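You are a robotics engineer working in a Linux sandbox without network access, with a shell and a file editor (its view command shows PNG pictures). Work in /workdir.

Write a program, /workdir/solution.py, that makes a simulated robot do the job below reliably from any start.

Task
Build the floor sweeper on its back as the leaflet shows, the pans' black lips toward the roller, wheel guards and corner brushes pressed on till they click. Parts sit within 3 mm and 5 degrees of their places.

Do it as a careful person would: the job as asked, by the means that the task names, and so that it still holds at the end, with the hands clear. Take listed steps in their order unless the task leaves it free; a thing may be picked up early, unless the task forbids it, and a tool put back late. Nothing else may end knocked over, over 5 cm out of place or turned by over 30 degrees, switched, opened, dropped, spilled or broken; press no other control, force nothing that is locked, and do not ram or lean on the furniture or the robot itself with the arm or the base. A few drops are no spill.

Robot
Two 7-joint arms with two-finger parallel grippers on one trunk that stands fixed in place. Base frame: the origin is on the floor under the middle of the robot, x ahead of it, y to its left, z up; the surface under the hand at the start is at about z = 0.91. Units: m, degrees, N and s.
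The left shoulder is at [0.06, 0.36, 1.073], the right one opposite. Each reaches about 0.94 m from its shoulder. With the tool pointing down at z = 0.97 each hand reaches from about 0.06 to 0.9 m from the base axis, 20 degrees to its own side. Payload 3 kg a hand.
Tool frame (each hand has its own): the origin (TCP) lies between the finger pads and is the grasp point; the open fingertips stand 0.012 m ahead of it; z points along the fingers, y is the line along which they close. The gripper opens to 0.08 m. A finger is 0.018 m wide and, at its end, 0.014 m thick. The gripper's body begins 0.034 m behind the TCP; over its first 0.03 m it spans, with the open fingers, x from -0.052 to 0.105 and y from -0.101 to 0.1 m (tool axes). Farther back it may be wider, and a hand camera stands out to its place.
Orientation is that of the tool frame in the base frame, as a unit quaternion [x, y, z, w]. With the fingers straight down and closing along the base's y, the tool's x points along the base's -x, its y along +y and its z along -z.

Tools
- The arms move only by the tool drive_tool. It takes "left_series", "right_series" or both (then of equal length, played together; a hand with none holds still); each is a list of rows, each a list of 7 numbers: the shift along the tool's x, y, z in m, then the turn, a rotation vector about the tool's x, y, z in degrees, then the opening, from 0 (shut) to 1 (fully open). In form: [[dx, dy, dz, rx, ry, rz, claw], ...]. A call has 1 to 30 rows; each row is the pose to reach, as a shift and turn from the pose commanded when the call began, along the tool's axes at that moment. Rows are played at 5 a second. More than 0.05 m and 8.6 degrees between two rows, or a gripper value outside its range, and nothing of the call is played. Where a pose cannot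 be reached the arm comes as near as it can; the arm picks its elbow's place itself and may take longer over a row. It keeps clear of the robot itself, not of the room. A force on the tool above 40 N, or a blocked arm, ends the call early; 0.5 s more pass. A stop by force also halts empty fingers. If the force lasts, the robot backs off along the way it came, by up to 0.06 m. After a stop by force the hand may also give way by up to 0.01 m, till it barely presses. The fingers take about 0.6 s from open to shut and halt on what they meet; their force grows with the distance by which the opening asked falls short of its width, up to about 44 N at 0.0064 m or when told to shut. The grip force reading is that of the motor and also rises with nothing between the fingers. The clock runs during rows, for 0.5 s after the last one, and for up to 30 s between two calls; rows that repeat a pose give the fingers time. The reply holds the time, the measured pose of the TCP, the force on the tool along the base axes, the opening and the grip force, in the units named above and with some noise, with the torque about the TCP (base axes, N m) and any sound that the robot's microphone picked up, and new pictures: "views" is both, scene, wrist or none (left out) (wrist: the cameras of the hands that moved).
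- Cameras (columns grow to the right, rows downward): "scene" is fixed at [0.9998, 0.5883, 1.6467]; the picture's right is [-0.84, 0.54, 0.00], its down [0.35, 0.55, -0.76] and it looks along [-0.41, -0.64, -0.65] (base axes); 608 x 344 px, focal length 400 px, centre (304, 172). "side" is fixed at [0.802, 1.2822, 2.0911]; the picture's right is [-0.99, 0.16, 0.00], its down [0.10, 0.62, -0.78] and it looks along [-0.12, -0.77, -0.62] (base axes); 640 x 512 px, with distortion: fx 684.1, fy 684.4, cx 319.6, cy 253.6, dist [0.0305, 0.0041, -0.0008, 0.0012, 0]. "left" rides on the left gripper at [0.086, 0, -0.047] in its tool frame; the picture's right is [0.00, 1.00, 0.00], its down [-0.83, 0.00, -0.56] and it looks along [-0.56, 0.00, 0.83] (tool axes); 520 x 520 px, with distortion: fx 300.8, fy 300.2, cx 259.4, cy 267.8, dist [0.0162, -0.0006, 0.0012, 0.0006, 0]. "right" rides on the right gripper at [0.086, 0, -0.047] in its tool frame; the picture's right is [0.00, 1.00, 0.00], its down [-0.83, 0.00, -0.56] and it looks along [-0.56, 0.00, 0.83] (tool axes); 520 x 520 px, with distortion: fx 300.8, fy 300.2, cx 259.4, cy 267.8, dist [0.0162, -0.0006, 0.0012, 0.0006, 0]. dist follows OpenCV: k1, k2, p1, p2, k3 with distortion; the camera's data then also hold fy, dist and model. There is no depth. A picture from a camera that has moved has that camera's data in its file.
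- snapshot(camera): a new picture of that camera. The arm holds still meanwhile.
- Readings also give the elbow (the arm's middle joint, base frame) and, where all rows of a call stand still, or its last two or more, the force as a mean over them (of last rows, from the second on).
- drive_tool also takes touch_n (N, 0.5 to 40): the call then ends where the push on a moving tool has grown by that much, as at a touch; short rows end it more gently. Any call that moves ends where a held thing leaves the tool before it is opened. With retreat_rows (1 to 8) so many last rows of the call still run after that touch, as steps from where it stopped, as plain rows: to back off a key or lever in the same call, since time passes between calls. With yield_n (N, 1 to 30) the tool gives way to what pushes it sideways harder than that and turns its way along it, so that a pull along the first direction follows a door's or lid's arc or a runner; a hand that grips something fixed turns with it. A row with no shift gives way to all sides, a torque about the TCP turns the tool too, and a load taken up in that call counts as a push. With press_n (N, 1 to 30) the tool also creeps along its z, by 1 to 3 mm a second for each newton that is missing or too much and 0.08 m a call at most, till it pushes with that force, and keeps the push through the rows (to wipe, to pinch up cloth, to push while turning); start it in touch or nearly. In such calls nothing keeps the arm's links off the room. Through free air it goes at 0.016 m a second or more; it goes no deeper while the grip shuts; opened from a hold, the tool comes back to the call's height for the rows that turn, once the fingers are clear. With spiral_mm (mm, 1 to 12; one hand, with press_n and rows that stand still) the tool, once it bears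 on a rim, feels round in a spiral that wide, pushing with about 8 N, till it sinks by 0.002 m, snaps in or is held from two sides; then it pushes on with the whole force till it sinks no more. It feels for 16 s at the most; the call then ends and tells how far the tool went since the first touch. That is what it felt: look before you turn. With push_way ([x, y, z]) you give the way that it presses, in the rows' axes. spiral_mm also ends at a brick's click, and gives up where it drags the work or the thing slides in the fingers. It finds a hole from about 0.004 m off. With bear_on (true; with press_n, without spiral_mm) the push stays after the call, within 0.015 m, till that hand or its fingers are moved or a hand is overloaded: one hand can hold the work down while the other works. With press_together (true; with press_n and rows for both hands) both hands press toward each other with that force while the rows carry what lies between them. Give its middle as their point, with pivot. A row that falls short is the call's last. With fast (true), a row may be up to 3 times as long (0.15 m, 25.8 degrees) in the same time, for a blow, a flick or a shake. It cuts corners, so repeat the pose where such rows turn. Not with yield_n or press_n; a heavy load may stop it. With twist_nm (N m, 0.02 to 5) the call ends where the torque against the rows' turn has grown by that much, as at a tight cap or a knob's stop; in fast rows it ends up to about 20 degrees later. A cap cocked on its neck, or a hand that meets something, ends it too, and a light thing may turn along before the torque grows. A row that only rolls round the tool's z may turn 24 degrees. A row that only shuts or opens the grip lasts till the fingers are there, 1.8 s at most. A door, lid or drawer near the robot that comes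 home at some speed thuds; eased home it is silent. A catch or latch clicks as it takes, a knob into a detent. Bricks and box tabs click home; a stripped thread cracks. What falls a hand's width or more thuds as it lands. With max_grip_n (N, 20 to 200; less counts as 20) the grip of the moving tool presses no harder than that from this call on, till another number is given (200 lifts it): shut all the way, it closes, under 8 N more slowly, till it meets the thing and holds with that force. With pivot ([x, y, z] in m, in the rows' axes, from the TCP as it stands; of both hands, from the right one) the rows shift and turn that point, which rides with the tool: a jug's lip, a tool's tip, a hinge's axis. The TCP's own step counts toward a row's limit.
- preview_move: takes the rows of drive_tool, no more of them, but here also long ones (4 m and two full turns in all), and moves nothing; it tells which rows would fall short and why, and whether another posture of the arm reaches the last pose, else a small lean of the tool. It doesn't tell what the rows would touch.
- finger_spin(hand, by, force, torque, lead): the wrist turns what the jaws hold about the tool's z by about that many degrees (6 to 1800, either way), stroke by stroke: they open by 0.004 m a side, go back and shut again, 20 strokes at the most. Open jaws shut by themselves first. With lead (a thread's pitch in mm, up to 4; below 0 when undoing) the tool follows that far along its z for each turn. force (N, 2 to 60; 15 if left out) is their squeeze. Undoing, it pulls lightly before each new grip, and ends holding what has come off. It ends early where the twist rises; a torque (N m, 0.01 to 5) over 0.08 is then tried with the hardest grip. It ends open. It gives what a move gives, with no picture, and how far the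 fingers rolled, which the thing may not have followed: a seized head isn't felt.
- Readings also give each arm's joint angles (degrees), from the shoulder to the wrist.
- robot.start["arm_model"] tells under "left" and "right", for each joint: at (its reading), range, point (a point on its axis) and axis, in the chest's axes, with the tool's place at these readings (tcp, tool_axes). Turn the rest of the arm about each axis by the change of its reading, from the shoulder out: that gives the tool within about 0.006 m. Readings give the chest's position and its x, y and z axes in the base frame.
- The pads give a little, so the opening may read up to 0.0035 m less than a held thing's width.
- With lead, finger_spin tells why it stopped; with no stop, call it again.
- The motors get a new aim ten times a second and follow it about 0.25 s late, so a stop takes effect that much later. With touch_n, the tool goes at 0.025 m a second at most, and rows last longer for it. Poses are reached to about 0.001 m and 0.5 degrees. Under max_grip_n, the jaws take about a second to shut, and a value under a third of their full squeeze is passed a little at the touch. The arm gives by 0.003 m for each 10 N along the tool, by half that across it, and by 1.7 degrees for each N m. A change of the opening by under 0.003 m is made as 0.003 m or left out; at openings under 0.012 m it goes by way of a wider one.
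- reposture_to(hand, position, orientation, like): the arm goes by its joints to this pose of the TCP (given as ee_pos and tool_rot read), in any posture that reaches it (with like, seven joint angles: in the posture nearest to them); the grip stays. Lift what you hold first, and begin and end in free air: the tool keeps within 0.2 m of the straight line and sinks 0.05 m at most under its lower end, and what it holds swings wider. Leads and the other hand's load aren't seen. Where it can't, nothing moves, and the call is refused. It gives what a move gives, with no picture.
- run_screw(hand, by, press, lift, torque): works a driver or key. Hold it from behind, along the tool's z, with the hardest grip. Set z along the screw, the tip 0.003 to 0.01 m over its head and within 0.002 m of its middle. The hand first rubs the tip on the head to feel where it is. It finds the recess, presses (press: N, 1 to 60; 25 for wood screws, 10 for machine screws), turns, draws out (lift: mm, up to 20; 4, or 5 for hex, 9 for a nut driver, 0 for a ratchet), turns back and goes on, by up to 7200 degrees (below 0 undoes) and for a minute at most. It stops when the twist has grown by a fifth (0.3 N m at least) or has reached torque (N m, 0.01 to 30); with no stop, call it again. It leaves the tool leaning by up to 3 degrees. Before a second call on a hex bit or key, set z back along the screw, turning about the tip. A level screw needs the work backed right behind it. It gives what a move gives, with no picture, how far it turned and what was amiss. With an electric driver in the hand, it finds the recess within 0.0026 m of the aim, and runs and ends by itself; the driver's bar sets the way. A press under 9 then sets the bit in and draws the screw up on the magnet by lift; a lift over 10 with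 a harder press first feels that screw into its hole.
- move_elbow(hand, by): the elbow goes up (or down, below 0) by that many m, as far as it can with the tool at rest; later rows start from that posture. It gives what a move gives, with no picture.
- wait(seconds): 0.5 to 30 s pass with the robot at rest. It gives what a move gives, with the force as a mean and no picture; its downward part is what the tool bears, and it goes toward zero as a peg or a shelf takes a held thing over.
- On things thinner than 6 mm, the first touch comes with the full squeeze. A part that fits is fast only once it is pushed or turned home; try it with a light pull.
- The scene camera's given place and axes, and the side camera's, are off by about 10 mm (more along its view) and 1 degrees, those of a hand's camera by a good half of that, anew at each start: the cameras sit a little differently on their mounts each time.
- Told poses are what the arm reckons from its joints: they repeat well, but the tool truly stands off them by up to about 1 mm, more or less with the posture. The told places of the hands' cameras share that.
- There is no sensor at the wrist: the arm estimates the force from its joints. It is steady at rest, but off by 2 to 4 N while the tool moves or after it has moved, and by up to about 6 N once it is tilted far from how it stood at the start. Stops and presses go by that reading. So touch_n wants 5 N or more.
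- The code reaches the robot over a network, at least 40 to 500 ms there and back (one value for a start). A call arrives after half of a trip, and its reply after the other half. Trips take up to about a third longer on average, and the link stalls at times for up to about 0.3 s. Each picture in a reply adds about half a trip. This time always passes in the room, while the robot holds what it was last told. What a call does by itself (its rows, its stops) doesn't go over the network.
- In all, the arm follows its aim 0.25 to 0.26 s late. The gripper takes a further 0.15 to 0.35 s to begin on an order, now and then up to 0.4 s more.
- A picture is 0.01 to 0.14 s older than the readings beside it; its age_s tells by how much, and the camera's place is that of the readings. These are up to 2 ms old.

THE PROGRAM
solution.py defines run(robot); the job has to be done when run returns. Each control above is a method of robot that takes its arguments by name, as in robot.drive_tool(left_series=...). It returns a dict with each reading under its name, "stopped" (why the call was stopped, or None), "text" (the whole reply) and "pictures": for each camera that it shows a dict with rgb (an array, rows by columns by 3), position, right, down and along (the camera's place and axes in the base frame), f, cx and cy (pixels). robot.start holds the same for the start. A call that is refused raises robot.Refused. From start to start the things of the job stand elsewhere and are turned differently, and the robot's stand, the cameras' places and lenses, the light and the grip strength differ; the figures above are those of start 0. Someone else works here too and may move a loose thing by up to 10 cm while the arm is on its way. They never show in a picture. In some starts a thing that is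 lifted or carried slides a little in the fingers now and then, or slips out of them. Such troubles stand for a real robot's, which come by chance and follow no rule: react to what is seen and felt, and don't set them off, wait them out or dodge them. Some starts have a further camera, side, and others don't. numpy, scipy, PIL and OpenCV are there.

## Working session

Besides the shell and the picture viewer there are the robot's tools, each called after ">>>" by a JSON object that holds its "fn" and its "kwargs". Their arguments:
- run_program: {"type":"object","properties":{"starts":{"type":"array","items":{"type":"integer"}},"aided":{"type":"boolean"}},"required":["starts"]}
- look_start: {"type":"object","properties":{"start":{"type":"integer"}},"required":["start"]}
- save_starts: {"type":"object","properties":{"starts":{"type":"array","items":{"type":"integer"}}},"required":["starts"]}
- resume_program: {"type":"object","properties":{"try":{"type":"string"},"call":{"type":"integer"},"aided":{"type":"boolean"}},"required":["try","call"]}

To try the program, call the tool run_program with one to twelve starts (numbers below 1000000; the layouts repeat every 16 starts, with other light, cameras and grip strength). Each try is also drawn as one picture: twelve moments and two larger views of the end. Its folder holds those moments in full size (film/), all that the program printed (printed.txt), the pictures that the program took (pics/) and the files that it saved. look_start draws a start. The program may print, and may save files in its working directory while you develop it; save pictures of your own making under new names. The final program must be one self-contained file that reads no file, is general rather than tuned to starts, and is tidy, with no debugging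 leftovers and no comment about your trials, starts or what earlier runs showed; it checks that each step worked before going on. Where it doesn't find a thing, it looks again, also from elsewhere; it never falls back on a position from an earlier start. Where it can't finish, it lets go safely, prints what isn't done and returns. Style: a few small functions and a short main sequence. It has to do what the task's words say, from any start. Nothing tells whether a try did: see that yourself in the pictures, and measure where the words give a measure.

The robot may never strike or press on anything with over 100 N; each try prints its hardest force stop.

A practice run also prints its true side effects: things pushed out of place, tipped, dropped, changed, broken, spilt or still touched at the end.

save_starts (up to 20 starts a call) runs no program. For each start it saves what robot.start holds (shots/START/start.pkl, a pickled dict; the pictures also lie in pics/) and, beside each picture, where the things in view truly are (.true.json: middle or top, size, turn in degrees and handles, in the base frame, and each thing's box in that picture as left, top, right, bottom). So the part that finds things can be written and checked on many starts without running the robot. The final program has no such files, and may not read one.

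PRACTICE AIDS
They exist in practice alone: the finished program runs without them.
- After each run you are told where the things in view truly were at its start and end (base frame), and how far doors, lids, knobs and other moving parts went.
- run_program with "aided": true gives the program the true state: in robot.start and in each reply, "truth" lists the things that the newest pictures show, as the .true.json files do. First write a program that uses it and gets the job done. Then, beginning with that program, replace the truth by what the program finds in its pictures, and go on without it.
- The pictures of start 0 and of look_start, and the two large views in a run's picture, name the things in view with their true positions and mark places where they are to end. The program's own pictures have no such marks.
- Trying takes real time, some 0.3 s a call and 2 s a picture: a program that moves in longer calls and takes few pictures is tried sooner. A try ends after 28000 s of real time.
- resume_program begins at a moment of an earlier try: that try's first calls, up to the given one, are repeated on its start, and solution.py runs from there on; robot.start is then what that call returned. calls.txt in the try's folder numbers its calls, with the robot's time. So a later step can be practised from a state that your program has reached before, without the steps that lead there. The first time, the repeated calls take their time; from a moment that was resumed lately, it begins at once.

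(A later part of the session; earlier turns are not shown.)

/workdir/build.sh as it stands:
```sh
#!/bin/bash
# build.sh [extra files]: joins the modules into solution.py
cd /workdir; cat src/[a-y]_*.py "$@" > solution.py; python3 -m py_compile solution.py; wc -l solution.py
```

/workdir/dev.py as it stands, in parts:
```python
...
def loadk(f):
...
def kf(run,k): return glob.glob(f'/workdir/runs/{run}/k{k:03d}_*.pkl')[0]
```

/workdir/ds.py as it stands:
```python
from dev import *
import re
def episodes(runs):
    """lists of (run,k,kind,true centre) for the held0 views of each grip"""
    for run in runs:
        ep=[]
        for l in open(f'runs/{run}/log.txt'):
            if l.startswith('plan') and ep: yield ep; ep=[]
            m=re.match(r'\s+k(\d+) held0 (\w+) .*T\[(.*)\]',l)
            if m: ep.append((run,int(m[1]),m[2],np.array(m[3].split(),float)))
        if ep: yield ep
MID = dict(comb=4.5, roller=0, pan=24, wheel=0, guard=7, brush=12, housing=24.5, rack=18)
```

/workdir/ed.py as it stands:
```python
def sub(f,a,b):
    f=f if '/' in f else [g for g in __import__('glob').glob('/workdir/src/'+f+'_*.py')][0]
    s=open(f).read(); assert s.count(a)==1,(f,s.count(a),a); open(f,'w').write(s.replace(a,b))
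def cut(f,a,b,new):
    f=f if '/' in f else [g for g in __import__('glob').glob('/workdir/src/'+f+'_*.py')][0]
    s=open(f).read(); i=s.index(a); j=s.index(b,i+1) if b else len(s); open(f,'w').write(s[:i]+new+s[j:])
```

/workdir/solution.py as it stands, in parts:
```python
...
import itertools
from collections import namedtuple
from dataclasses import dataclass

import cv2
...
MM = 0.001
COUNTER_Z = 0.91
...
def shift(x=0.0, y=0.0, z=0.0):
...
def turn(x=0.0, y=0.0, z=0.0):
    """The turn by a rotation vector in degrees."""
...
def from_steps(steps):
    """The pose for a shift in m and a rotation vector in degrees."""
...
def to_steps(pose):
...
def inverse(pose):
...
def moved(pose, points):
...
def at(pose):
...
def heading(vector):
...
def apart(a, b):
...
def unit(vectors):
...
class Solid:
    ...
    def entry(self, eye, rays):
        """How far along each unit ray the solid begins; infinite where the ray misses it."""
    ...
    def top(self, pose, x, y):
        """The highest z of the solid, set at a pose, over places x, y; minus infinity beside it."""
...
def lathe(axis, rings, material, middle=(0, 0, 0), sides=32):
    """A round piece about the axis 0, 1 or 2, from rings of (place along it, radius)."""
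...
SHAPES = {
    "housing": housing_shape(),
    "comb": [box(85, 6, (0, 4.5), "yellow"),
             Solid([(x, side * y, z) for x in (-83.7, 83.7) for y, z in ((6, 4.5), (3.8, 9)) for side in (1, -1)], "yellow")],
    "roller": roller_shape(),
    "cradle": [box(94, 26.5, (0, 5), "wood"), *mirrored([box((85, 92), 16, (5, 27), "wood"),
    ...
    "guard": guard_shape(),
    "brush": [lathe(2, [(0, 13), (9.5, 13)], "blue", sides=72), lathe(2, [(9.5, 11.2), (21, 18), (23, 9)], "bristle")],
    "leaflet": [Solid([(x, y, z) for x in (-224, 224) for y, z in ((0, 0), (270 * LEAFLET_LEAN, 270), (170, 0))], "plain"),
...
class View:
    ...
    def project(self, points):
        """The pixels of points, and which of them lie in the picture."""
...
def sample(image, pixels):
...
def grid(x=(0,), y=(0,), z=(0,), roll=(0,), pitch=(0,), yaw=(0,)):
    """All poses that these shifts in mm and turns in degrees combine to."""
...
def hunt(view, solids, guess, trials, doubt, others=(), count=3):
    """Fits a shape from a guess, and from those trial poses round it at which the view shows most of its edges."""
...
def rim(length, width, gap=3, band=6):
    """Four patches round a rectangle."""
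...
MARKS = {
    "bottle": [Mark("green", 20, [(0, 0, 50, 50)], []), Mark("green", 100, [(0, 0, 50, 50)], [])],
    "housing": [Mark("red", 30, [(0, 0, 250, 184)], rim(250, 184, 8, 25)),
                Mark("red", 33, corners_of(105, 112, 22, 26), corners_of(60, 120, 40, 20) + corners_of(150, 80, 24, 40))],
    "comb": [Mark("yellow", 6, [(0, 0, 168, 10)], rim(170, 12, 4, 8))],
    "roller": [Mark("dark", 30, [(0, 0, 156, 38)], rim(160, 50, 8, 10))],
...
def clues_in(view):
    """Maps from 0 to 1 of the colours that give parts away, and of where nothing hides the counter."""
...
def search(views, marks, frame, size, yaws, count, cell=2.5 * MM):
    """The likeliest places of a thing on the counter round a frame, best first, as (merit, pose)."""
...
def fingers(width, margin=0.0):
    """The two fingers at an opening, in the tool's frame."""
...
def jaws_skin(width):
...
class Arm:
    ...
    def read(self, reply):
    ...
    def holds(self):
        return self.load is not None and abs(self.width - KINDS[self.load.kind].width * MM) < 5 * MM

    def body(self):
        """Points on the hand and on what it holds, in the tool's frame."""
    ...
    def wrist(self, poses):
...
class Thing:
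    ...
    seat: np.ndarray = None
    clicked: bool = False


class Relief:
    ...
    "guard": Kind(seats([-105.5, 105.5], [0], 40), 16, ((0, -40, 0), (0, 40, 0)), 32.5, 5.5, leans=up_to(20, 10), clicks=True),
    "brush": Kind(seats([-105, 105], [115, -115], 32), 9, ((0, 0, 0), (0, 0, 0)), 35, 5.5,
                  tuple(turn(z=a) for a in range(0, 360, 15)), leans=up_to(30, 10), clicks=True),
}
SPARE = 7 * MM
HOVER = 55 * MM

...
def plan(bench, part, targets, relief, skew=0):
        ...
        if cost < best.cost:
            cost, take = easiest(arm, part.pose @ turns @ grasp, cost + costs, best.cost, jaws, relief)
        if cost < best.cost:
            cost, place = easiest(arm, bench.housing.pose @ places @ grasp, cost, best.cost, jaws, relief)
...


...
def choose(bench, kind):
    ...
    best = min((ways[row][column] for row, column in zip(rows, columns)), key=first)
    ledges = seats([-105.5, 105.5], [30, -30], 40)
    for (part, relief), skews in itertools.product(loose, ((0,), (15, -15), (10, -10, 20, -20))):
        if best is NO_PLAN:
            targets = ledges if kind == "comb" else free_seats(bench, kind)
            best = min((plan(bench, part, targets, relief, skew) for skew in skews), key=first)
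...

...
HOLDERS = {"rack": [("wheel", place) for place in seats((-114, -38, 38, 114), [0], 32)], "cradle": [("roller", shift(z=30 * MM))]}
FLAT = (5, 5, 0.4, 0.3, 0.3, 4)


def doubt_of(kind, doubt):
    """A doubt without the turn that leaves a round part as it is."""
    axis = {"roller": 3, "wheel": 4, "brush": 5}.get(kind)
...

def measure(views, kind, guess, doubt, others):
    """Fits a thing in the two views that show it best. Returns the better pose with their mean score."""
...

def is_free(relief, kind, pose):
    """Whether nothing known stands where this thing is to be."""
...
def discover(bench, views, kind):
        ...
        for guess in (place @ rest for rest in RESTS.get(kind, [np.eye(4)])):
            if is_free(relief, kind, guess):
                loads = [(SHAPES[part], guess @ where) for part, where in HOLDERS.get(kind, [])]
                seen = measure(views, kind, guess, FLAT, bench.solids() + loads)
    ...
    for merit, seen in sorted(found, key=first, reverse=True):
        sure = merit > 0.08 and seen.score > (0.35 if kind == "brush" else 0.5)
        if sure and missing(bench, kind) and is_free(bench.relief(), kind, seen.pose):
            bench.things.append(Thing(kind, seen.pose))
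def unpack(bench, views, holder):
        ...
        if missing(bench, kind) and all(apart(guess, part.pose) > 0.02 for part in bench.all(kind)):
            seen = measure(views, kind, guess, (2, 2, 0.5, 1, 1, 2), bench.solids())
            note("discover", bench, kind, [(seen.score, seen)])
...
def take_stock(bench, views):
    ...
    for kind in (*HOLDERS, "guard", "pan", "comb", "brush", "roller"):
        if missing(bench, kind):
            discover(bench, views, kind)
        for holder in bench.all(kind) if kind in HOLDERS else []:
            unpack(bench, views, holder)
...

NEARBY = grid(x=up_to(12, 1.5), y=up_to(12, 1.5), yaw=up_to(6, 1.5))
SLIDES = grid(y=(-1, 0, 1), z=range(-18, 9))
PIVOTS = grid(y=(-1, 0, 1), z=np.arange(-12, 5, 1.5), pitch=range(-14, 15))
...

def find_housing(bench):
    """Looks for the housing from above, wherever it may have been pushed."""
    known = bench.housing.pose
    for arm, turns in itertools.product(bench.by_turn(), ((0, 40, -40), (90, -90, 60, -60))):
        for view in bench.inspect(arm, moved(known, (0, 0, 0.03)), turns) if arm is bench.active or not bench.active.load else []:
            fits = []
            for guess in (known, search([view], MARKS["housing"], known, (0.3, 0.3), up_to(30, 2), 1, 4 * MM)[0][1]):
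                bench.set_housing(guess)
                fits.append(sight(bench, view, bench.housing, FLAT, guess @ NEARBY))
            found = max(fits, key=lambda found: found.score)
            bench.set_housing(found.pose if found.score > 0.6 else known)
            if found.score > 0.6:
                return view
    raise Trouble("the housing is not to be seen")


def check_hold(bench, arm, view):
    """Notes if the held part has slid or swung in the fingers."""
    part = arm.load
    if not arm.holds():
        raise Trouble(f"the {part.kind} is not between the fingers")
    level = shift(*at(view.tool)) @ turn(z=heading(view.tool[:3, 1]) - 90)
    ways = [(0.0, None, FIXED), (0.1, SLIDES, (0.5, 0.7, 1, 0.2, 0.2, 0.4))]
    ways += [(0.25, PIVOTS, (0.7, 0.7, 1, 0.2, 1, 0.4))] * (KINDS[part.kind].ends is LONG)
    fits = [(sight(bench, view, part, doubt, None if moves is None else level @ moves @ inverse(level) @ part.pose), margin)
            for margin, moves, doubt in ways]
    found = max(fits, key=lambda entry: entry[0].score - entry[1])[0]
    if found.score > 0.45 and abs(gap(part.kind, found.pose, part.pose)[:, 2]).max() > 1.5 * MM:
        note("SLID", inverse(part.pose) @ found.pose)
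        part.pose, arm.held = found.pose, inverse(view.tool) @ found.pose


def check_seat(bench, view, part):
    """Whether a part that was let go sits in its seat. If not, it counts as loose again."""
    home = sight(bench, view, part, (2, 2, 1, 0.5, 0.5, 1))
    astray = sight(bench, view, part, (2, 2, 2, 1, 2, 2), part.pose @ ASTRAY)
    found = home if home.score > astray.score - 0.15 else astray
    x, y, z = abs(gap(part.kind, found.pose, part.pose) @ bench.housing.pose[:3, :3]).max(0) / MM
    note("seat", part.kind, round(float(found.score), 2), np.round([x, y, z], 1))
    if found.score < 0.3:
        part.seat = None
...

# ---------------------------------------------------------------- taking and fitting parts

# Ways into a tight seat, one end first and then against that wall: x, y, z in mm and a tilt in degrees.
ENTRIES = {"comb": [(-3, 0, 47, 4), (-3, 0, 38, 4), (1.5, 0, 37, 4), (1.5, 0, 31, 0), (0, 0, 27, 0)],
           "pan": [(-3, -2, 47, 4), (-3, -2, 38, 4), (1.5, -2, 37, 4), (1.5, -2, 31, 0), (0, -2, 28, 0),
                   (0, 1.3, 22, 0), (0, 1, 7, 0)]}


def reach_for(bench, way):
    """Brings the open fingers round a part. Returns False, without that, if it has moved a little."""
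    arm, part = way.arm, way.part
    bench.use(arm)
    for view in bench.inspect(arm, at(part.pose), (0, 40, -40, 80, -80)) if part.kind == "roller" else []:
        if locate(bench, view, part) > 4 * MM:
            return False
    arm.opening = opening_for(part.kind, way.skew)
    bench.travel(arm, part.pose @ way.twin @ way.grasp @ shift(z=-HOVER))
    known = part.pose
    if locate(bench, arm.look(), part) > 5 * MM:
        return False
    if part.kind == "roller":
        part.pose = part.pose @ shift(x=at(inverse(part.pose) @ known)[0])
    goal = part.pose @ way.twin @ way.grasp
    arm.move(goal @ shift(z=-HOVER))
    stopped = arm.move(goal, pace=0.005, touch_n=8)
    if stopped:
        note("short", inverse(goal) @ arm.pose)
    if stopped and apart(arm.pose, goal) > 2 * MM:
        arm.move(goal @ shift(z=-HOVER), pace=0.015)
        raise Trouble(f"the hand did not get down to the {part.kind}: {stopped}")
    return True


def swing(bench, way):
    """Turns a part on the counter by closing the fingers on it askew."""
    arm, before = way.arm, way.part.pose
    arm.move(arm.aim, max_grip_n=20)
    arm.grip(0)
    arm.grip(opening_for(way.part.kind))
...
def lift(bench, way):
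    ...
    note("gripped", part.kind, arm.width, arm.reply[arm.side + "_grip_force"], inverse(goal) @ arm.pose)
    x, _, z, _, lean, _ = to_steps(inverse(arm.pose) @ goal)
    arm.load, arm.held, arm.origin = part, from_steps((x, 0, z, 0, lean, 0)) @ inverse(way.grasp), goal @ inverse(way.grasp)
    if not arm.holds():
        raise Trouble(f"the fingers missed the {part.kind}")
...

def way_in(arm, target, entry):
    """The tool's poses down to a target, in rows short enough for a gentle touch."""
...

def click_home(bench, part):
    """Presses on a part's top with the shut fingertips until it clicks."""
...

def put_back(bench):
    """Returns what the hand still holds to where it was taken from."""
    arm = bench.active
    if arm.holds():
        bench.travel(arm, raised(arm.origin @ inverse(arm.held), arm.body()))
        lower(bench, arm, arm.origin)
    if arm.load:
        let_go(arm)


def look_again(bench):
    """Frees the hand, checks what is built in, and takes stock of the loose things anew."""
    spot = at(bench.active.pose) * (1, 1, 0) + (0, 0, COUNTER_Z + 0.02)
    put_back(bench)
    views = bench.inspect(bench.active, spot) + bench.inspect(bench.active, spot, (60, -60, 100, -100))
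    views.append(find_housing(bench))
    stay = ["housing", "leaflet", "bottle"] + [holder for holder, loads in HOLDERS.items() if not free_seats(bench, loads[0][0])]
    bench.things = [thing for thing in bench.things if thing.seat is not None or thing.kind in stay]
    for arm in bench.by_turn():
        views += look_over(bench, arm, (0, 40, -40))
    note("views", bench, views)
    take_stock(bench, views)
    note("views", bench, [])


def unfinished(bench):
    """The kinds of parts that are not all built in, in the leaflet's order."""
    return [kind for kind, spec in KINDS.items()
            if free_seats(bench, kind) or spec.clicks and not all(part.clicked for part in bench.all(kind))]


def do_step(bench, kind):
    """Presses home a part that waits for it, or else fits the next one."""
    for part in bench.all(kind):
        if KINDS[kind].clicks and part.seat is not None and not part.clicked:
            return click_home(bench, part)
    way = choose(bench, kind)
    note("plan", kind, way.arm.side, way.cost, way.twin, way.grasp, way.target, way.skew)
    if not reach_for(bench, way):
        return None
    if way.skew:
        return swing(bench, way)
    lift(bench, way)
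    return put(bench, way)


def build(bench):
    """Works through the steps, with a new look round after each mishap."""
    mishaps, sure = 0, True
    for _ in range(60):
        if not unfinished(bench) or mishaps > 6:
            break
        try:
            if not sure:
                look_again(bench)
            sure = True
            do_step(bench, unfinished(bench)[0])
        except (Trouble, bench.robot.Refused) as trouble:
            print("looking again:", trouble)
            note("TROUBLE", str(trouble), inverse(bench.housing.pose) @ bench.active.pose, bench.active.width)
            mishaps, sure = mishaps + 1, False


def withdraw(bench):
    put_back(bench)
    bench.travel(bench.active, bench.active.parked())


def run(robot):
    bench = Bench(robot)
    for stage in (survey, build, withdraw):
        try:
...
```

```bash
cd /workdir && export OMP_NUM_THREADS=1 && cp -r src /tmp/src_016 && cat > /tmp/e1.py <<'E'
import sys; sys.path.insert(0,'/workdir')
from ed import *
sub('a','lathe(2, [(0, 13), (9.5, 13)], "blue", sides=72)','lathe(2, [(0, 11.8), (1.2, 13), (9.5, 13)], "blue", sides=72)')
sub('a','from dataclasses import dataclass\n','from dataclasses import dataclass, field\n')
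sub('d','abs(self.width - KINDS[self.load.kind].width * MM) < 5 * MM','0.6 < self.width / (KINDS[self.load.kind].width * MM) < 1.4')
sub('e','''    clicked: bool = False
''','''    clicked: bool = False
    tried: list = field(default_factory=list)  # the arms that have gone for it, with the tool's pose
''')
sub('e','9, ((0, 0, 0), (0, 0, 0)), 35, 5.5,','9, ((0, 0, 0), (0, 0, 0)), 35, 8.5,')
sub('e','''            cost, take = easiest(arm, part.pose @ turns @ grasp, cost + costs, best.cost, jaws, relief)
''','''            poses = part.pose @ turns @ grasp
            again = sum(abs(poses - pose).max((1, 2)) < 0.3 for hand, pose in part.tried if hand is arm)
            cost, take = easiest(arm, poses, cost + costs + 1.5 * again, best.cost, jaws, relief)
''')
sub('e','''SPARE = 7 * MM
''','''LEDGES = seats([-105.5, 105.5], [30, -30], 40)  # where the comb can lie across the walls for a new grip
SPARE = 7 * MM
''')
sub('e','''    ledges = seats([-105.5, 105.5], [30, -30], 40)
''','')
sub('e','targets = ledges if','targets = LEDGES if')
cut('f','def measure(','def is_free','''def shown(view, kind, pose):
    """The share of a thing at a pose that lies in a view, clear of the fingers."""
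    pixels, inside = view.project(moved(pose, np.vstack([solid.corners for solid in SHAPES[kind]])))
    return np.mean(inside * sample(clues_in(view)["clear"], pixels[None])[0])


def measure(views, kind, guess, doubt, others, trials=NEARBY):
    """Fits a thing in the two views that show it best. Returns the better pose with their mean score."""
    worths = np.array([shown(view, kind, guess) ** 3 * unit(at(guess) - at(view.camera))[2] ** 2 / apart(view.camera, guess)
                       for view in views])
    fits = [hunt(views[k], SHAPES[kind], guess, guess @ trials, doubt_of(kind, doubt), others, 1)
            for k in np.argsort(-worths)[:2] if worths[k] >= 0.5 * worths.max()]
    return max(fits, key=lambda found: found.score)._replace(score=np.mean([found.score for found in fits]))


def is_there(kind, seen):
    return seen.score > (0.35 if kind == "brush" else 0.5)


''')
sub('f','''FLAT = (5, 5, 0.4, 0.3, 0.3, 4)
''','''FLAT = (5, 5, 0.4, 0.3, 0.3, 4)
SNUG = (2, 2, 1, 0.5, 0.5, 1.5)
NEARBY = grid(x=up_to(12, 1.5), y=up_to(12, 1.5), yaw=up_to(6, 1.5))
CLOSE = grid(x=up_to(3, 1), y=up_to(3, 1))
''')
sub('f','''            if is_free(relief, kind, guess):
''','''            if merit > 0.1 and is_free(relief, kind, guess):
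''')
sub('f','''        sure = merit > 0.08 and seen.score > (0.35 if kind == "brush" else 0.5)
        if sure and missing''','''        if merit > 0.08 and is_there(kind, seen) and missing''')
sub('f','seen = measure(views, kind, guess, (2, 2, 0.5, 1, 1, 2), bench.solids())','seen = measure(views, kind, guess, SNUG, bench.solids(), CLOSE)')
sub('f','''        if missing(bench, kind):
            discover(bench, views, kind)
        for holder''','''        if missing(bench, kind):
            discover(bench, views, kind)
        for holder''')

cut('g','NEARBY = ','SLIDES =','')
sub('g','SLIDES = grid(y=(-1, 0, 1), z=range(-18, 9))','SLIDES = grid(y=(-1, 0, 1), z=range(-18, 11))')
cut('g','def find_housing','# ---------------------------------------------------------------- taking','''def find_housing(bench):
    """Looks for the housing from above, wherever it may have been pushed. Returns the view."""
    known = bench.housing.pose
    for arm, turns in itertools.product(bench.by_turn(), ((0, 40, -40), (90, -90, 60, -60))):
        for view in bench.inspect(arm, moved(known, (0, 0, 0.03)), turns) if arm is bench.active or not bench.active.load else []:
            fits = []
            for guess in (known, search([view], MARKS["housing"], known, (0.3, 0.3), up_to(30, 2), 1, 4 * MM)[0][1]):
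                bench.set_housing(guess)
                fits.append(sight(bench, view, bench.housing, FLAT, guess @ NEARBY))
            found = max(fits, key=lambda found: found.score)
            there = found.score > (0.4 if apart(found.pose, known) < 4 * MM else 0.55)
            bench.set_housing(found.pose if there else known)
            if there:
                return view
    raise Trouble("the housing is not to be seen")


def along_pads(change):
    """As much of a change in the tool's frame as shut fingers allow."""
    return from_steps(to_steps(change) * (1, 0, 1, 0, 1, 0))


def check_hold(bench, arm, view):
    """Notes if the held part has slid or swung in the fingers."""
    part = arm.load
    if not arm.holds():
        raise Trouble(f"the {part.kind} is not between the fingers")
    level = shift(*at(view.tool)) @ turn(z=heading(view.tool[:3, 1]) - 90)
    ways = [(0.0, None, FIXED), (0.1, SLIDES, (0.5, 0.7, 1, 0.2, 0.2, 0.4))]
    ways += [(0.25, PIVOTS, (0.7, 0.7, 1, 0.2, 1, 0.4))] * (KINDS[part.kind].ends is LONG)
    fits = [(sight(bench, view, part, doubt, None if moves is None else level @ moves @ inverse(level) @ part.pose), margin)
            for margin, moves, doubt in ways]
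    found = max(fits, key=lambda entry: entry[0].score - entry[1])[0]
    if found.score > 0.35 and abs(gap(part.kind, found.pose, part.pose)[:, 2]).max() > 1.5 * MM:
        note("SLID", inverse(part.pose) @ found.pose)
        arm.held = along_pads(inverse(view.tool) @ found.pose @ inverse(arm.held)) @ arm.held
        part.pose = view.tool @ arm.held


def is_home(bench, kind, pose, seat):
    """Whether a part that was seen at a pose is in a seat, as nearly as a picture tells."""
    x, y, z = abs(gap(kind, pose, bench.housing.pose @ seat) @ bench.housing.pose[:3, :3]).max(0) / MM
    return max(x, y) < 3.5 and z < 4 + 2 * KINDS[kind].clicks


def judge(bench, view, part):
    """Where a view shows a part that should be in its seat, and whether it is there."""
    home = sight(bench, view, part, SNUG)
    astray = sight(bench, view, part, (2, 2, 2, 1, 2, 2), part.pose @ ASTRAY)
    found = astray if astray.score > max(home.score + 0.15, 0.5) else home
    there = found.score > 0.3 and is_home(bench, part.kind, found.pose, part.seat)
    note("seat", part.kind, round(float(found.score), 2), there, gap(part.kind, found.pose, part.pose).round(4).tolist())
    return found, there


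def check_seat(bench, arm, part):
    """Looks whether a part that was let go is in its seat, from afar too if in doubt. If not, it is loose again."""
    view = arm.look()
    if follow_housing(bench, view) and judge(bench, view, part)[1]:
        return
    found, there = judge(bench, find_housing(bench), part)
    if not there:
        part.pose, part.seat = found.pose, None
        raise Trouble(f"the {part.kind} is not in its place")


''')
cut('g','ENTRIES = ','def swing','''ENTRIES = {"comb": [(-3, 0, 47, 4), (-3, 0, 38, 4), (1.5, 0, 37, 4), (1.5, 0, 31, 0), (0, 0, 27, 0)],
           "roller": [(-2.5, 0, 18, 3), (-2.5, 0, 10, 3), (2.5, 0, 9, 3), (2.5, 0, 4, 0), (0, 0, 3, 0)],
           "pan": [(-3, -2, 47, 4), (-3, -2, 38, 4), (1.5, -2, 37, 4), (1.5, -2, 31, 0), (0, -2, 28, 0),
                   (0, 1.3, 22, 0), (0, 1, 7, 0)]}


def taking(way):
    """The tool's pose that takes the part where it now lies."""
    return way.part.pose @ way.twin @ way.grasp


def reach_for(bench, way):
    """Brings the open fingers round a part. Returns False, without that, if it now lies badly for the plan."""
    arm, part = way.arm, way.part
    bench.use(arm)
    for view in bench.inspect(arm, at(part.pose), (0, 40, -40, 80, -80)) if part.kind == "roller" else []:
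        locate(bench, view, part)
    arm.opening = opening_for(part.kind, way.skew)
    bench.travel(arm, taking(way) @ shift(z=-HOVER))
    for _ in range(3):
        distance = locate(bench, arm.look(), part)
        if not arm.reaches(taking(way)) or hazard(taking(way), jaws_skin(arm.opening), bench.relief(part)) == np.inf:
            return False
        arm.move(taking(way) @ shift(z=-HOVER))
        if distance < 5 * MM:
            break
    stopped = arm.move(taking(way), pace=0.005, touch_n=8)
    note("reached", inverse(taking(way)) @ arm.pose, bool(stopped))
    if stopped and apart(arm.pose, taking(way)) > 2 * MM:
        arm.move(taking(way) @ shift(z=-HOVER), pace=0.015)
        raise Trouble(f"the hand did not get down to the {part.kind}: {stopped}")
    return True


''')
sub('g','''    arm, part = way.arm, way.part
    goal = part.pose @ way.twin @ way.grasp
    arm.grip(0)''','''    arm, part, goal = way.arm, way.part, taking(way)
    arm.grip(0)''')
sub('g','''    x, _, z, _, lean, _ = to_steps(inverse(arm.pose) @ goal)
    arm.load, arm.held, arm.origin = part, from_steps((x, 0, z, 0, lean, 0)) @ inverse(way.grasp), goal @ inverse(way.grasp)
''','''    arm.load, arm.origin = part, goal @ inverse(way.grasp)
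    arm.held = along_pads(inverse(arm.pose) @ goal) @ inverse(way.grasp)
''')
cut('g','def way_in','def click_home','''def lower(arm, target, entry=()):
    """Lowers the held part toward a target until it touches, in rows short enough to do so gently."""
    side = min((1, -1), key=lambda side: arm.wrist(target @ turn(y=4 * side) @ inverse(arm.held))[0])
    stops = [target @ shift(side * x * MM, y * MM, z * MM) @ turn(y=side * tilt) for x, y, z, tilt in entry]
    stops = stops or [shift(z=(KINDS[arm.load.kind].depth + 6) * MM) @ target]
    stops = [pose @ inverse(arm.held) for pose in (*stops, shift(z=-3 * MM) @ target)]
    above = shift(z=max(at(arm.aim)[2] - at(stops[0])[2], 0)) @ stops[0]
    arm.move(above)
    arm.play(arm.path(above, stops[0], pace=0.005) + arm.path(*stops, pace=0.002), touch_n=7)
    note("down", inverse(target) @ arm.pose @ arm.held, arm.reply[arm.side + "_contact_force"], arm.reply[arm.side + "_torque"])


def insert(arm, target, entry):
    """Lowers the held part into a seat, feeling for the way in if it lands on a rim. Returns whether it is down."""
    def heights():
        return gap(arm.load.kind, arm.pose @ arm.held, target)[:, 2]

    limit, before = (4.3 if KINDS[arm.load.kind].clicks else 3.0) * MM, np.inf
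    lower(arm, target, entry)
    while arm.holds() and limit < heights().max() < before - 2 * MM and np.ptp(heights()) < 7 * MM:
        before = heights().max()
        arm.press(8, spiral_mm=4)
        note("spiral", inverse(target) @ arm.pose @ arm.held, arm.width)
    return heights().max() < limit


def let_go(arm):
    part, arm.load = arm.load, None
    arm.grip(opening_for(part.kind))
    arm.move(arm.aim @ shift(z=-HOVER), pace=0.015)


def carry(bench, way):
    """Brings the held part over its target, and measures it and the housing once more."""
    for _ in range(2):
        bench.travel(way.arm, raised(bench.housing.pose @ way.target @ inverse(way.arm.held), way.arm.body()))
        view = way.arm.look()
        check_hold(bench, way.arm, view)
        if follow_housing(bench, view):
            return
        find_housing(bench)
    bench.travel(way.arm, raised(bench.housing.pose @ way.target @ inverse(way.arm.held), way.arm.body()))


def set_down(bench, way):
    """Lays the held part on a ledge."""
    carry(bench, way)
    way.part.pose = bench.housing.pose @ way.target
    lower(way.arm, way.part.pose)
    let_go(way.arm)


def build_in(bench, way, seat):
    """Fits the held part into its seat and lets go."""
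    arm, part = way.arm, way.part
    arm.heard = ""
    for attempt in range(4):
        carry(bench, way)
        if insert(arm, bench.housing.pose @ way.target, ENTRIES.get(part.kind, ()) if attempt != 2 else ()):
            let_go(arm)
            part.seat, part.pose, part.clicked = seat, bench.housing.pose @ seat, "snap" in arm.heard
            return check_seat(bench, arm, part)
    raise Trouble(f"the {part.kind} does not go in")


''')
cut('g','def put_back','def unfinished','''def put_back(bench):
    """Returns what the hand still holds to where it was taken from, and forgets what it has lost."""
    arm = bench.active
    if arm.holds():
        bench.travel(arm, raised(arm.origin @ inverse(arm.held), arm.body()))
        lower(arm, arm.origin)
        arm.load.pose = arm.origin
    elif arm.load:
        bench.things.remove(arm.load)
    if arm.load:
        let_go(arm)


def review(bench, views, kind):
    """Checks the loose things that the views show, then looks for the missing ones: in the housing, then round it."""
    for thing in [thing for thing in bench.things if thing.seat is None and thing.kind in (*KINDS, *HOLDERS)]:
        if max(shown(view, thing.kind, thing.pose) for view in views) > 0.8:
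            seen = measure(views, thing.kind, thing.pose, FLAT, bench.solids(thing))
            note("review", thing.kind, seen.score, inverse(thing.pose) @ seen.pose)
            thing.pose = seen.pose
            if not is_there(thing.kind, seen):
                bench.things.remove(thing)
    for seat in free_seats(bench, kind):
        seen = measure(views, kind, bench.housing.pose @ seat, SNUG, bench.solids(), CLOSE)
        note("in seat?", kind, seen.score)
        if missing(bench, kind) and is_there(kind, seen):
            bench.things.append(Thing(kind, seen.pose, seat if is_home(bench, kind, seen.pose, seat) else None))
    take_stock(bench, views)
    note("views", bench, views)


def look_again(bench, kind, mishaps):
    """Frees the hand and looks round where it is; if that does not show every part of a kind, all over the counter."""
    spot = at(bench.active.pose) * (1, 1, 0) + (0, 0, COUNTER_Z + 0.02)
    put_back(bench)
    views = bench.inspect(bench.active, spot) + bench.inspect(bench.active, spot, (60, -60, 100, -100))
    views.append(find_housing(bench))
    review(bench, views, kind)
    if missing(bench, kind):
        for arm in bench.by_turn():
            views += look_over(bench, arm, (0, 40, -40) if mishaps % 2 else (60, -60, 30, -30))
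        review(bench, views, kind)


''')
cut('g','def do_step','def withdraw','''def do_step(bench, kind):
    """Presses home a part that waits for it, or else fits the next one or moves it to where it can be fitted from."""
    for part in bench.all(kind):
        if KINDS[kind].clicks and part.seat is not None and not part.clicked:
            return click_home(bench, part)
    way = choose(bench, kind)
    note("plan", kind, way.arm.side, way.cost, way.twin, way.grasp, way.target, way.skew)
    way.part.tried.append((way.arm, taking(way)))
    if not reach_for(bench, way):
        return None
    if way.skew:
        return swing(bench, way)
    lift(bench, way)
    seat = next((seat for seat in KINDS[kind].seats if apart(seat, way.target) < MM), None)
    return set_down(bench, way) if seat is None else build_in(bench, way, seat)


def build(bench):
    """Works through the steps, with a new look round after each mishap; gives up if they go on for one part."""
    mishaps, sure = Counter(), True
    for _ in range(80):
        if not unfinished(bench):
            break
        kind = unfinished(bench)[0]
        step = kind, len(free_seats(bench, kind))
        if mishaps[step] > 3:
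            break
        try:
            if sure:
                do_step(bench, kind)
            else:
                look_again(bench, kind, mishaps[step])
            sure = True
        except (Trouble, bench.robot.Refused) as trouble:
            print("looking again:", trouble)
            note("TROUBLE", str(trouble), inverse(bench.housing.pose) @ bench.active.pose, bench.active.width)
            mishaps[step], sure = mishaps[step] + 1, False


''')
sub('a','from collections import namedtuple','from collections import Counter, namedtuple')
E
python3 /tmp/e1.py && ./build.sh x/debug.py && cat t19.py && python3 t19.py 016_start1 2>&1 | tail -12; python3 -m pyflakes solution.py 2>&1 | head
```

```text
1516 solution.py
from dev import *
import re,sys,collections
from ds import MID
R=collections.defaultdict(list)
for run in sys.argv[1:]:
    for l in open(f'runs/{run}/log.txt'):
        m=re.match(r'\s+k(\d+) (pick|locate|place|foll) (\w+) ([\d.]+) .*T\[(.*)\]',l)
        if m and abs(T:=np.array(m[5].split(),float)).max()<4:
            d=pickle.load(open(kf(run,int(m[1])),'rb')); P=d['things'][0][1]; x=unit(d['tool'][:3,0]*(1,1,0)); e=-P[:3,:3]@T
            R[m[3]].append((e@x,e@np.cross((0,0,1),x),e[2]))
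for k,v in R.items(): v=np.array(v); print(k,len(v),v.mean(0).round(2),v.std(0).round(2))
comb 1 [-0. -0.  1.] [0. 0. 0.]
housing 27 [-0.23  0.29  0.33] [0.73 0.54 0.47]
roller 12 [0.07 0.8  0.27] [1.01 1.83 0.42]
pan 2 [0. 0. 0.] [0. 0. 0.]
wheel 4 [-0.25  0.5  -0.25] [0.43 0.5  0.43]
guard 2 [-1.  0. -0.] [0. 0. 0.]
brush 4 [-1.24  0.03 -0.75] [0.44 0.51 0.43]
python3.13: No module named pyflakes
```

```bash
cd /workdir && export OMP_NUM_THREADS=1 && cat > t21.py <<'E'
# refits logged brush sightings with trial shapes; bias along the tool's x
from dev import *
import re,sys
from ds import MID
its=[]
for run in ['015_start3','015_start5','015_start6','015_start8','015_start11','016_start1']:
    for l in open(f'runs/{run}/log.txt'):
        m=re.match(r'\s+k(\d+) (pick|locate) brush ([\d.]+) .*T\[(.*)\]',l)
        if m and abs(T:=np.array(m[4].split(),float)).max()<4:
            v=loadk(kf(run,int(m[1]))); P=v.things[0][1]; its.append((v,P,moved(P,T*MM)))
for name,rings in dict(old=[(0,13),(9.5,13)],c12=[(0,11.8),(1.2,13),(9.5,13)],c2=[(0,11),(2,13),(9.5,13)],r12=[(0,12),(9.5,12)],lift=[(1.5,13),(9.5,13)]).items():
    S=[lathe(2,rings,'blue',sides=72),SHAPES['brush'][1]]; R=[]
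    for v,P,true in its:
        g=shift(*at(P)[:2],.91); f=fit(v,S,g,doubt_of('brush',FLAT),v.others,(8,5,3,2)); x=unit(v.tool[:3,0]*(1,1,0)); e=(at(f.pose)-true)*1000
        R.append((e@x,e@np.cross((0,0,1),x),f.score))
    R=np.array(R); print(name,len(R),R.mean(0).round(2),R.std(0).round(2))
E
python3 t21.py; timeout 500 python3 t11.py 015_start8 016_start0 015_start3
```

```text
old 18 [-0.75 -0.04  0.75] [0.69 0.79 0.08]
c12 18 [-0.21  0.02  0.72] [0.66 0.75 0.08]
c2 18 [0.03 0.04 0.67] [0.61 0.74 0.07]
r12 18 [ 0.21 -0.03  0.65] [0.67 0.81 0.07]
lift 18 [-0.1   0.02  0.7 ] [0.65 0.74 0.07]
015_start8 38s c1 r0 p0 p0 w0 w0 w0 w1 g0 g0 b3 b0 b2 b5
016_start0 40s c0 r0 p1 p0 w1 w0 w0 w0 g1 g0 b0 b2 b1 b2
015_start3 42s c2 r0 p0 p0 w1 w0 w1 w0 g2 g0 b1 b0 b1 b1
```

```bash
cd /workdir && python3 - <<'E'
from ed import *
sub('a','[(0, 11.8), (1.2, 13), (9.5, 13)]','[(0, 11.5), (1.5, 13), (9.5, 13)]')
E
cat > chk.py <<'E'
# undefined and unused global names in solution.py
import symtable,builtins,re
src=open('solution.py').read(); top=symtable.symtable(src,'s','exec'); defined={s.get_name() for s in top.get_symbols() if s.is_assigned() or s.is_imported() or s.is_namespace()}
def walk(t):
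    for s in t.get_symbols():
        if s.is_referenced() and (s.is_global() or t is top) and s.get_name() not in defined and not hasattr(builtins,s.get_name()): print('undefined',s.get_name(),t.get_name())
    for c in t.get_children(): walk(c)
walk(top)
print('unused',[n for n in defined if len(re.findall(r'\b'+n+r'\b',src))<2])
print('long',[i+1 for i,l in enumerate(src.split('\n')) if len(l)>130][:30])
E
./build.sh x/debug.py; python3 chk.py; export OMP_NUM_THREADS=1; timeout 300 python3 t3.py 2 8
```

```text
1516 solution.py
undefined self top
undefined pose top
undefined c top
undefined d top
undefined upper top
unused ['time']
long [199, 318, 1109, 1340, 1477, 1478, 1483, 1486, 1493, 1495, 1497, 1499, 1508, 1514]
2 49s H(662,2,-44) cR4.4(-10,0,-2) rL18.0(-60,24,20)SKEW-15 rL17.3(-60,24,20) pL0.9 pL1.4 wL0.6 wL0.6 wL0.6 wL1.5 gL0.9 gL1.5 bR1.1 bR0.6 bR0.7 brush:NONE(313,295)
8 12s H(673,56,-44) cL15.8(-10,20,6) rL6.8(15,24,18) pL0.9 pL1.0 wL0.5 wL0.6 wL0.6 wL0.6 gL1.0 gR1.5 bR0.4 bR0.5 bL1.1 bL3.1(0,-20,0)
```

>>> {"fn": "run_program", "kwargs": {"starts": [16,17,18,19,20,21,22,23,24,25,26,29], "aided": true}}

```text
start 16: the program ran to its end; ended at 956 s after 393 calls; force stops 0; side effects: none; picture: runs/017_start16/film.png
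truly, at the start (base frame, m): red sweeper housing middle [0.655, -0.087, 0.934], turned -135.0 degrees; yellow comb middle [0.878, 0.051, 0.914], turned -135.0 degrees; brush roller middle [0.926, 0.001, 0.94], turned -125.0 degrees; grey dust pan middle [0.748, 0.162, 0.934], turned -132.0 degrees; grey dust pan middle [0.851, 0.102, 0.934], turned -134.0 degrees; sweeper wheel middle [0.317, -0.248, 0.942], turned -135.0 degrees; sweeper wheel middle [0.37, -0.302, 0.942], turned -135.0 degrees; sweeper wheel middle [0.424, -0.356, 0.942], turned -135.0 degrees; sweeper wheel middle [0.477, -0.41, 0.942], turned -135.0 degrees; black wheel guard middle [0.49, -0.173, 0.917], turned -136.0 degrees; black wheel guard middle [0.434, -0.24, 0.917], turned -139.0 degrees; corner brush middle [0.827, -0.151, 0.922], turned 18.0 degrees; corner brush middle [0.694, -0.296, 0.922], turned 76.0 degrees; corner brush middle [0.594, -0.341, 0.922], turned 177.0 degrees; corner brush middle [0.591, -0.504, 0.922], turned 22.0 degrees; wheel rack middle [0.397, -0.329, 0.928], turned -135.0 degrees
truly, at the end (base frame, m): red sweeper housing middle [0.658, -0.087, 0.934], turned -135.0 degrees; yellow comb middle [0.659, -0.086, 0.918], turned -135.0 degrees; brush roller middle [0.659, -0.086, 0.945], turned -134.0 degrees; grey dust pan middle [0.7, -0.127, 0.938], turned -135.0 degrees; grey dust pan middle [0.618, -0.046, 0.938], turned 45.0 degrees; sweeper wheel middle [0.544, -0.121, 0.942], turned -135.0 degrees; sweeper wheel middle [0.692, 0.029, 0.942], turned -135.0 degrees; sweeper wheel middle [0.773, -0.052, 0.942], turned -135.0 degrees; sweeper wheel middle [0.626, -0.202, 0.942], turned 45.0 degrees; black wheel guard middle [0.733, -0.012, 0.957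], turned -135.0 degrees; black wheel guard middle [0.584, -0.162, 0.957], turned -135.0 degrees; corner brush middle [0.814, -0.093, 0.955], turned -17.0 degrees; corner brush middle [0.503, -0.08, 0.954], turned -134.0 degrees; corner brush middle [0.65, 0.069, 0.954], turned -178.0 degrees; corner brush middle [0.591, -0.504, 0.922], turned 22.0 degrees; wheel rack middle [0.397, -0.328, 0.928], turned -135.0 degrees
truly, parts that move: top sink unit drawer slides from 0 (shut) to 475 (open) mm: 0 at the start, 0 to 0 on the way, 0 at the end
looking again: the pan is not where it was
looking again: the brush is not in its place
looking again: the brush is not in its place
looking again: the right arm was stopped on its way: it fell short
looking again: no hand gets at the brush to press it
looking again: no hand gets at the brush to press it
looking again: no hand gets at the brush to press it
looking again: no hand gets at the brush to press it
not done: brush

start 17: the simulator could not run this start; take another

start 18: the simulator could not run this start; take another

start 19: the program ran to its end; ended at 788 s after 319 calls; force stops 0; side effects: none; picture: runs/017_start19/film.png
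truly, at the start (base frame, m): red sweeper housing middle [0.634, 0.001, 0.934], turned -137.0 degrees; yellow comb middle [0.877, 0.141, 0.914], turned -137.0 degrees; brush roller middle [0.922, 0.023, 0.94], turned -139.0 degrees; grey dust pan middle [0.761, 0.238, 0.934], turned -127.0 degrees; grey dust pan middle [0.808, 0.16, 0.934], turned -136.0 degrees; sweeper wheel middle [0.34, -0.175, 0.942], turned -136.0 degrees; sweeper wheel middle [0.393, -0.23, 0.942], turned -136.0 degrees; sweeper wheel middle [0.446, -0.285, 0.942], turned -136.0 degrees; sweeper wheel middle [0.498, -0.34, 0.942], turned -136.0 degrees; black wheel guard middle [0.495, -0.102, 0.917], turned -134.0 degrees; black wheel guard middle [0.446, -0.161, 0.917], turned -129.0 degrees; corner brush middle [0.548, -0.257, 0.922], turned 162.0 degrees; corner brush middle [0.808, -0.108, 0.922], turned -144.0 degrees; corner brush middle [0.645, -0.239, 0.922], turned -27.0 degrees; corner brush middle [0.572, -0.432, 0.922], turned -59.0 degrees; sweeper leaflet middle [0.84, -0.291, 1.043], turned -134.0 degrees
truly, at the end (base frame, m): red sweeper housing middle [0.639, 0.002, 0.934], turned -137.0 degrees; yellow comb middle [0.639, 0.003, 0.918], turned 43.0 degrees; brush roller middle [0.639, 0.002, 0.945], turned -137.0 degrees; grey dust pan middle [0.679, -0.04, 0.938], turned -137.0 degrees; grey dust pan middle [0.599, 0.045, 0.938], turned 43.0 degrees; sweeper wheel middle [0.676, 0.117, 0.942], turned -137.0 degrees; sweeper wheel middle [0.522, -0.027, 0.942], turned -136.0 degrees; sweeper wheel middle [0.755, 0.032, 0.942], turned -137.0 degrees; sweeper wheel middle [0.602, -0.112, 0.942], turned -137.0 degrees; black wheel guard middle [0.715, 0.074, 0.957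], turned -137.0 degrees; black wheel guard middle [0.562, -0.07, 0.957], turned -136.0 degrees; corner brush middle [0.794, -0.009, 0.955], turned -130.0 degrees; corner brush middle [0.483, 0.014, 0.954], turned -8.0 degrees; corner brush middle [0.636, 0.158, 0.954], turned 25.0 degrees; corner brush middle [0.641, -0.154, 0.954], turned 47.0 degrees
truly, parts that move: top sink unit drawer slides from 0 (shut) to 475 (open) mm: 0 at the start, 0 to 0 on the way, 0 at the end
looking again: no hand gets at the brush to press it
looking again: no hand gets at the brush to press it
looking again: no hand gets at the brush to press it
looking again: no hand gets at the brush to press it
not done: brush

start 20: the simulator could not run this start; take another

start 21: the program ran to its end; ended at 262 s after 80 calls; force stops 0; side effects: none; picture: runs/017_start21/film.png
truly, at the start (base frame, m): red sweeper housing middle [0.581, -0.003, 0.934], turned -140.0 degrees; yellow comb middle [0.906, 0.006, 0.914], turned -126.0 degrees; brush roller middle [0.857, 0.073, 0.94], turned -135.0 degrees; grey dust pan middle [0.689, 0.237, 0.934], turned -134.0 degrees; grey dust pan middle [0.805, 0.136, 0.934], turned -131.0 degrees; sweeper wheel middle [0.271, -0.205, 0.942], turned -132.0 degrees; sweeper wheel middle [0.328, -0.256, 0.942], turned -132.0 degrees; sweeper wheel middle [0.385, -0.306, 0.942], turned -132.0 degrees; sweeper wheel middle [0.441, -0.357, 0.942], turned -132.0 degrees; black wheel guard middle [0.429, -0.112, 0.917], turned -129.0 degrees; black wheel guard middle [0.354, -0.157, 0.917], turned -140.0 degrees; corner brush middle [0.526, -0.206, 0.922], turned 43.0 degrees; corner brush middle [0.468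, -0.255, 0.922], turned 38.0 degrees; corner brush middle [0.674, -0.163, 0.922], turned 112.0 degrees; corner brush middle [0.565, -0.255, 0.922], turned 53.0 degrees; sweeper leaflet middle [0.722, -0.325, 1.043], turned -137.0 degrees
truly, at the end (base frame, m): red sweeper housing middle [0.581, -0.003, 0.934], turned -140.0 degrees; yellow comb middle [0.906, 0.006, 0.914], turned -126.0 degrees; brush roller middle [0.857, 0.073, 0.94], turned -135.0 degrees; grey dust pan middle [0.689, 0.237, 0.934], turned -134.0 degrees; grey dust pan middle [0.805, 0.136, 0.934], turned -131.0 degrees; sweeper wheel middle [0.328, -0.256, 0.942], turned -132.0 degrees; sweeper wheel middle [0.385, -0.306, 0.942], turned -132.0 degrees; sweeper wheel middle [0.441, -0.357, 0.942], turned -132.0 degrees; black wheel guard middle [0.429, -0.112, 0.917], turned -129.0 degrees; black wheel guard middle [0.354, -0.157, 0.917], turned -140.0 degrees; corner brush middle [0.526, -0.206, 0.922], turned 43.0 degrees; corner brush middle [0.468, -0.255, 0.922], turned 38.0 degrees; corner brush middle [0.674, -0.163, 0.922], turned 112.0 degrees; corner brush middle [0.565, -0.255, 0.922], turned 53.0 degrees
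truly, parts that move: top sink unit drawer slides from 0 (shut) to 475 (open) mm: 0 at the start, 0 to 0 on the way, 0 at the end
looking again: no hand gets at the comb
looking again: no hand gets at the comb
looking again: no hand gets at the comb
looking again: no hand gets at the comb
not done: comb, roller, pan, wheel, guard, brush

start 22: the simulator could not run this start; take another

start 23: the program ran to its end; ended at 793 s after 301 calls; force stops 0; side effects: none; picture: runs/017_start23/film.png
truly, at the start (base frame, m): red sweeper housing middle [0.615, 0.108, 0.934], turned -133.0 degrees; yellow comb middle [0.862, 0.23, 0.914], turned -131.0 degrees; brush roller middle [0.91, 0.162, 0.94], turned -124.0 degrees; grey dust pan middle [0.72, 0.341, 0.934], turned -133.0 degrees; grey dust pan middle [0.8, 0.282, 0.934], turned -128.0 degrees; sweeper wheel middle [0.314, -0.064, 0.942], turned -135.0 degrees; sweeper wheel middle [0.367, -0.118, 0.942], turned -135.0 degrees; sweeper wheel middle [0.42, -0.172, 0.942], turned -135.0 degrees; sweeper wheel middle [0.474, -0.226, 0.942], turned -135.0 degrees; black wheel guard middle [0.457, -0.006, 0.917], turned -135.0 degrees; black wheel guard middle [0.434, -0.084, 0.917], turned -135.0 degrees; corner brush middle [0.732, -0.03, 0.922], turned -69.0 degrees; corner brush middle [0.574, -0.204, 0.922], turned -147.0 degrees; corner brush middle [0.644, -0.123, 0.922], turned 67.0 degrees; corner brush middle [0.516, -0.315, 0.922], turned -25.0 degrees; sweeper leaflet middle [0.798, -0.198, 1.043], turned -135.0 degrees
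truly, at the end (base frame, m): red sweeper housing middle [0.627, 0.107, 0.934], turned -133.0 degrees; yellow comb middle [0.628, 0.108, 0.918], turned -133.0 degrees; brush roller middle [0.628, 0.107, 0.945], turned -133.0 degrees; grey dust pan middle [0.586, 0.147, 0.938], turned 47.0 degrees; grey dust pan middle [0.67, 0.068, 0.938], turned -133.0 degrees; sweeper wheel middle [0.742, 0.145, 0.942], turned -133.0 degrees; sweeper wheel middle [0.513, 0.07, 0.942], turned -133.0 degrees; sweeper wheel middle [0.658, 0.224, 0.942], turned -133.0 degrees; sweeper wheel middle [0.598, -0.009, 0.942], turned -133.0 degrees; black wheel guard middle [0.555, 0.03, 0.957], turned -132.0 degrees; black wheel guard middle [0.7, 0.184, 0.957], turned -133.0 degrees; corner brush middle [0.616, 0.262, 0.954], turned -82.0 degrees; corner brush middle [0.639, -0.048, 0.954], turned -158.0 degrees; corner brush middle [0.783, 0.104, 0.954], turned 50.0 degrees; corner brush middle [0.472, 0.11, 0.954], turned 33.0 degrees
truly, parts that move: top sink unit drawer slides from 0 (shut) to 475 (open) mm: 0 at the start, 0 to 0 on the way, 0 at the end
the sweeper is built

start 24: the simulator could not run this start; take another

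start 25: the simulator could not run this start; take another

start 26: the simulator could not run this start; take another

start 29: the program ran to its end; ended at 1247 s after 410 calls; force stops 0; side effects: none; picture: runs/017_start29/film.png
truly, at the start (base frame, m): red sweeper housing middle [0.598, 0.036, 0.934], turned -137.0 degrees; yellow comb middle [0.885, 0.065, 0.914], turned 49.0 degrees; brush roller middle [0.854, 0.132, 0.94], turned -130.0 degrees; grey dust pan middle [0.737, 0.288, 0.934], turned -121.0 degrees; grey dust pan middle [0.805, 0.204, 0.934], turned -132.0 degrees; sweeper wheel middle [0.31, -0.169, 0.942], turned -130.0 degrees; sweeper wheel middle [0.368, -0.219, 0.942], turned -130.0 degrees; sweeper wheel middle [0.426, -0.268, 0.942], turned -130.0 degrees; sweeper wheel middle [0.484, -0.317, 0.942], turned -130.0 degrees; black wheel guard middle [0.465, -0.08, 0.917], turned -136.0 degrees; black wheel guard middle [0.408, -0.116, 0.917], turned -136.0 degrees; corner brush middle [0.552, -0.282, 0.922], turned -19.0 degrees; corner brush middle [0.512, -0.224, 0.922], turned -146.0 degrees; corner brush middle [0.601, -0.235, 0.922], turned -53.0 degrees; corner brush middle [0.665, -0.165, 0.922], turned -41.0 degrees; wheel rack middle [0.397, -0.244, 0.928], turned -130.0 degrees
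truly, at the end (base frame, m): red sweeper housing middle [0.604, 0.028, 0.934], turned -138.0 degrees; yellow comb middle [0.604, 0.028, 0.918], turned 42.0 degrees; brush roller middle [0.604, 0.028, 0.945], turned 42.0 degrees; grey dust pan middle [0.643, -0.015, 0.938], turned -138.0 degrees; grey dust pan middle [0.566, 0.071, 0.938], turned 42.0 degrees; sweeper wheel middle [0.565, -0.086, 0.942], turned -138.0 degrees; sweeper wheel middle [0.486, 0.001, 0.942], turned -138.0 degrees; sweeper wheel middle [0.644, 0.141, 0.942], turned -138.0 degrees; sweeper wheel middle [0.722, 0.055, 0.942], turned -138.0 degrees; black wheel guard middle [0.682, 0.098, 0.957], turned -138.0 degrees; black wheel guard middle [0.525, -0.043, 0.957], turned -138.0 degrees; corner brush middle [0.602, -0.128, 0.954], turned 128.0 degrees; corner brush middle [0.759, 0.012, 0.954], turned -97.0 degrees; corner brush middle [0.605, 0.183, 0.954], turned 77.0 degrees; corner brush middle [0.449, 0.043, 0.954], turned -13.0 degrees
truly, parts that move: top sink unit drawer slides from 0 (shut) to 475 (open) mm: 0 at the start, 0 to 0 on the way, 0 at the end
looking again: the roller does not go in
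looking again: the left arm was stopped on its way: it fell short
looking again: the left arm was stopped on its way: it fell short
looking again: the left arm was stopped on its way: it fell short
looking again: the brush is not in its place
looking again: the brush is not in its place
the sweeper is built
```

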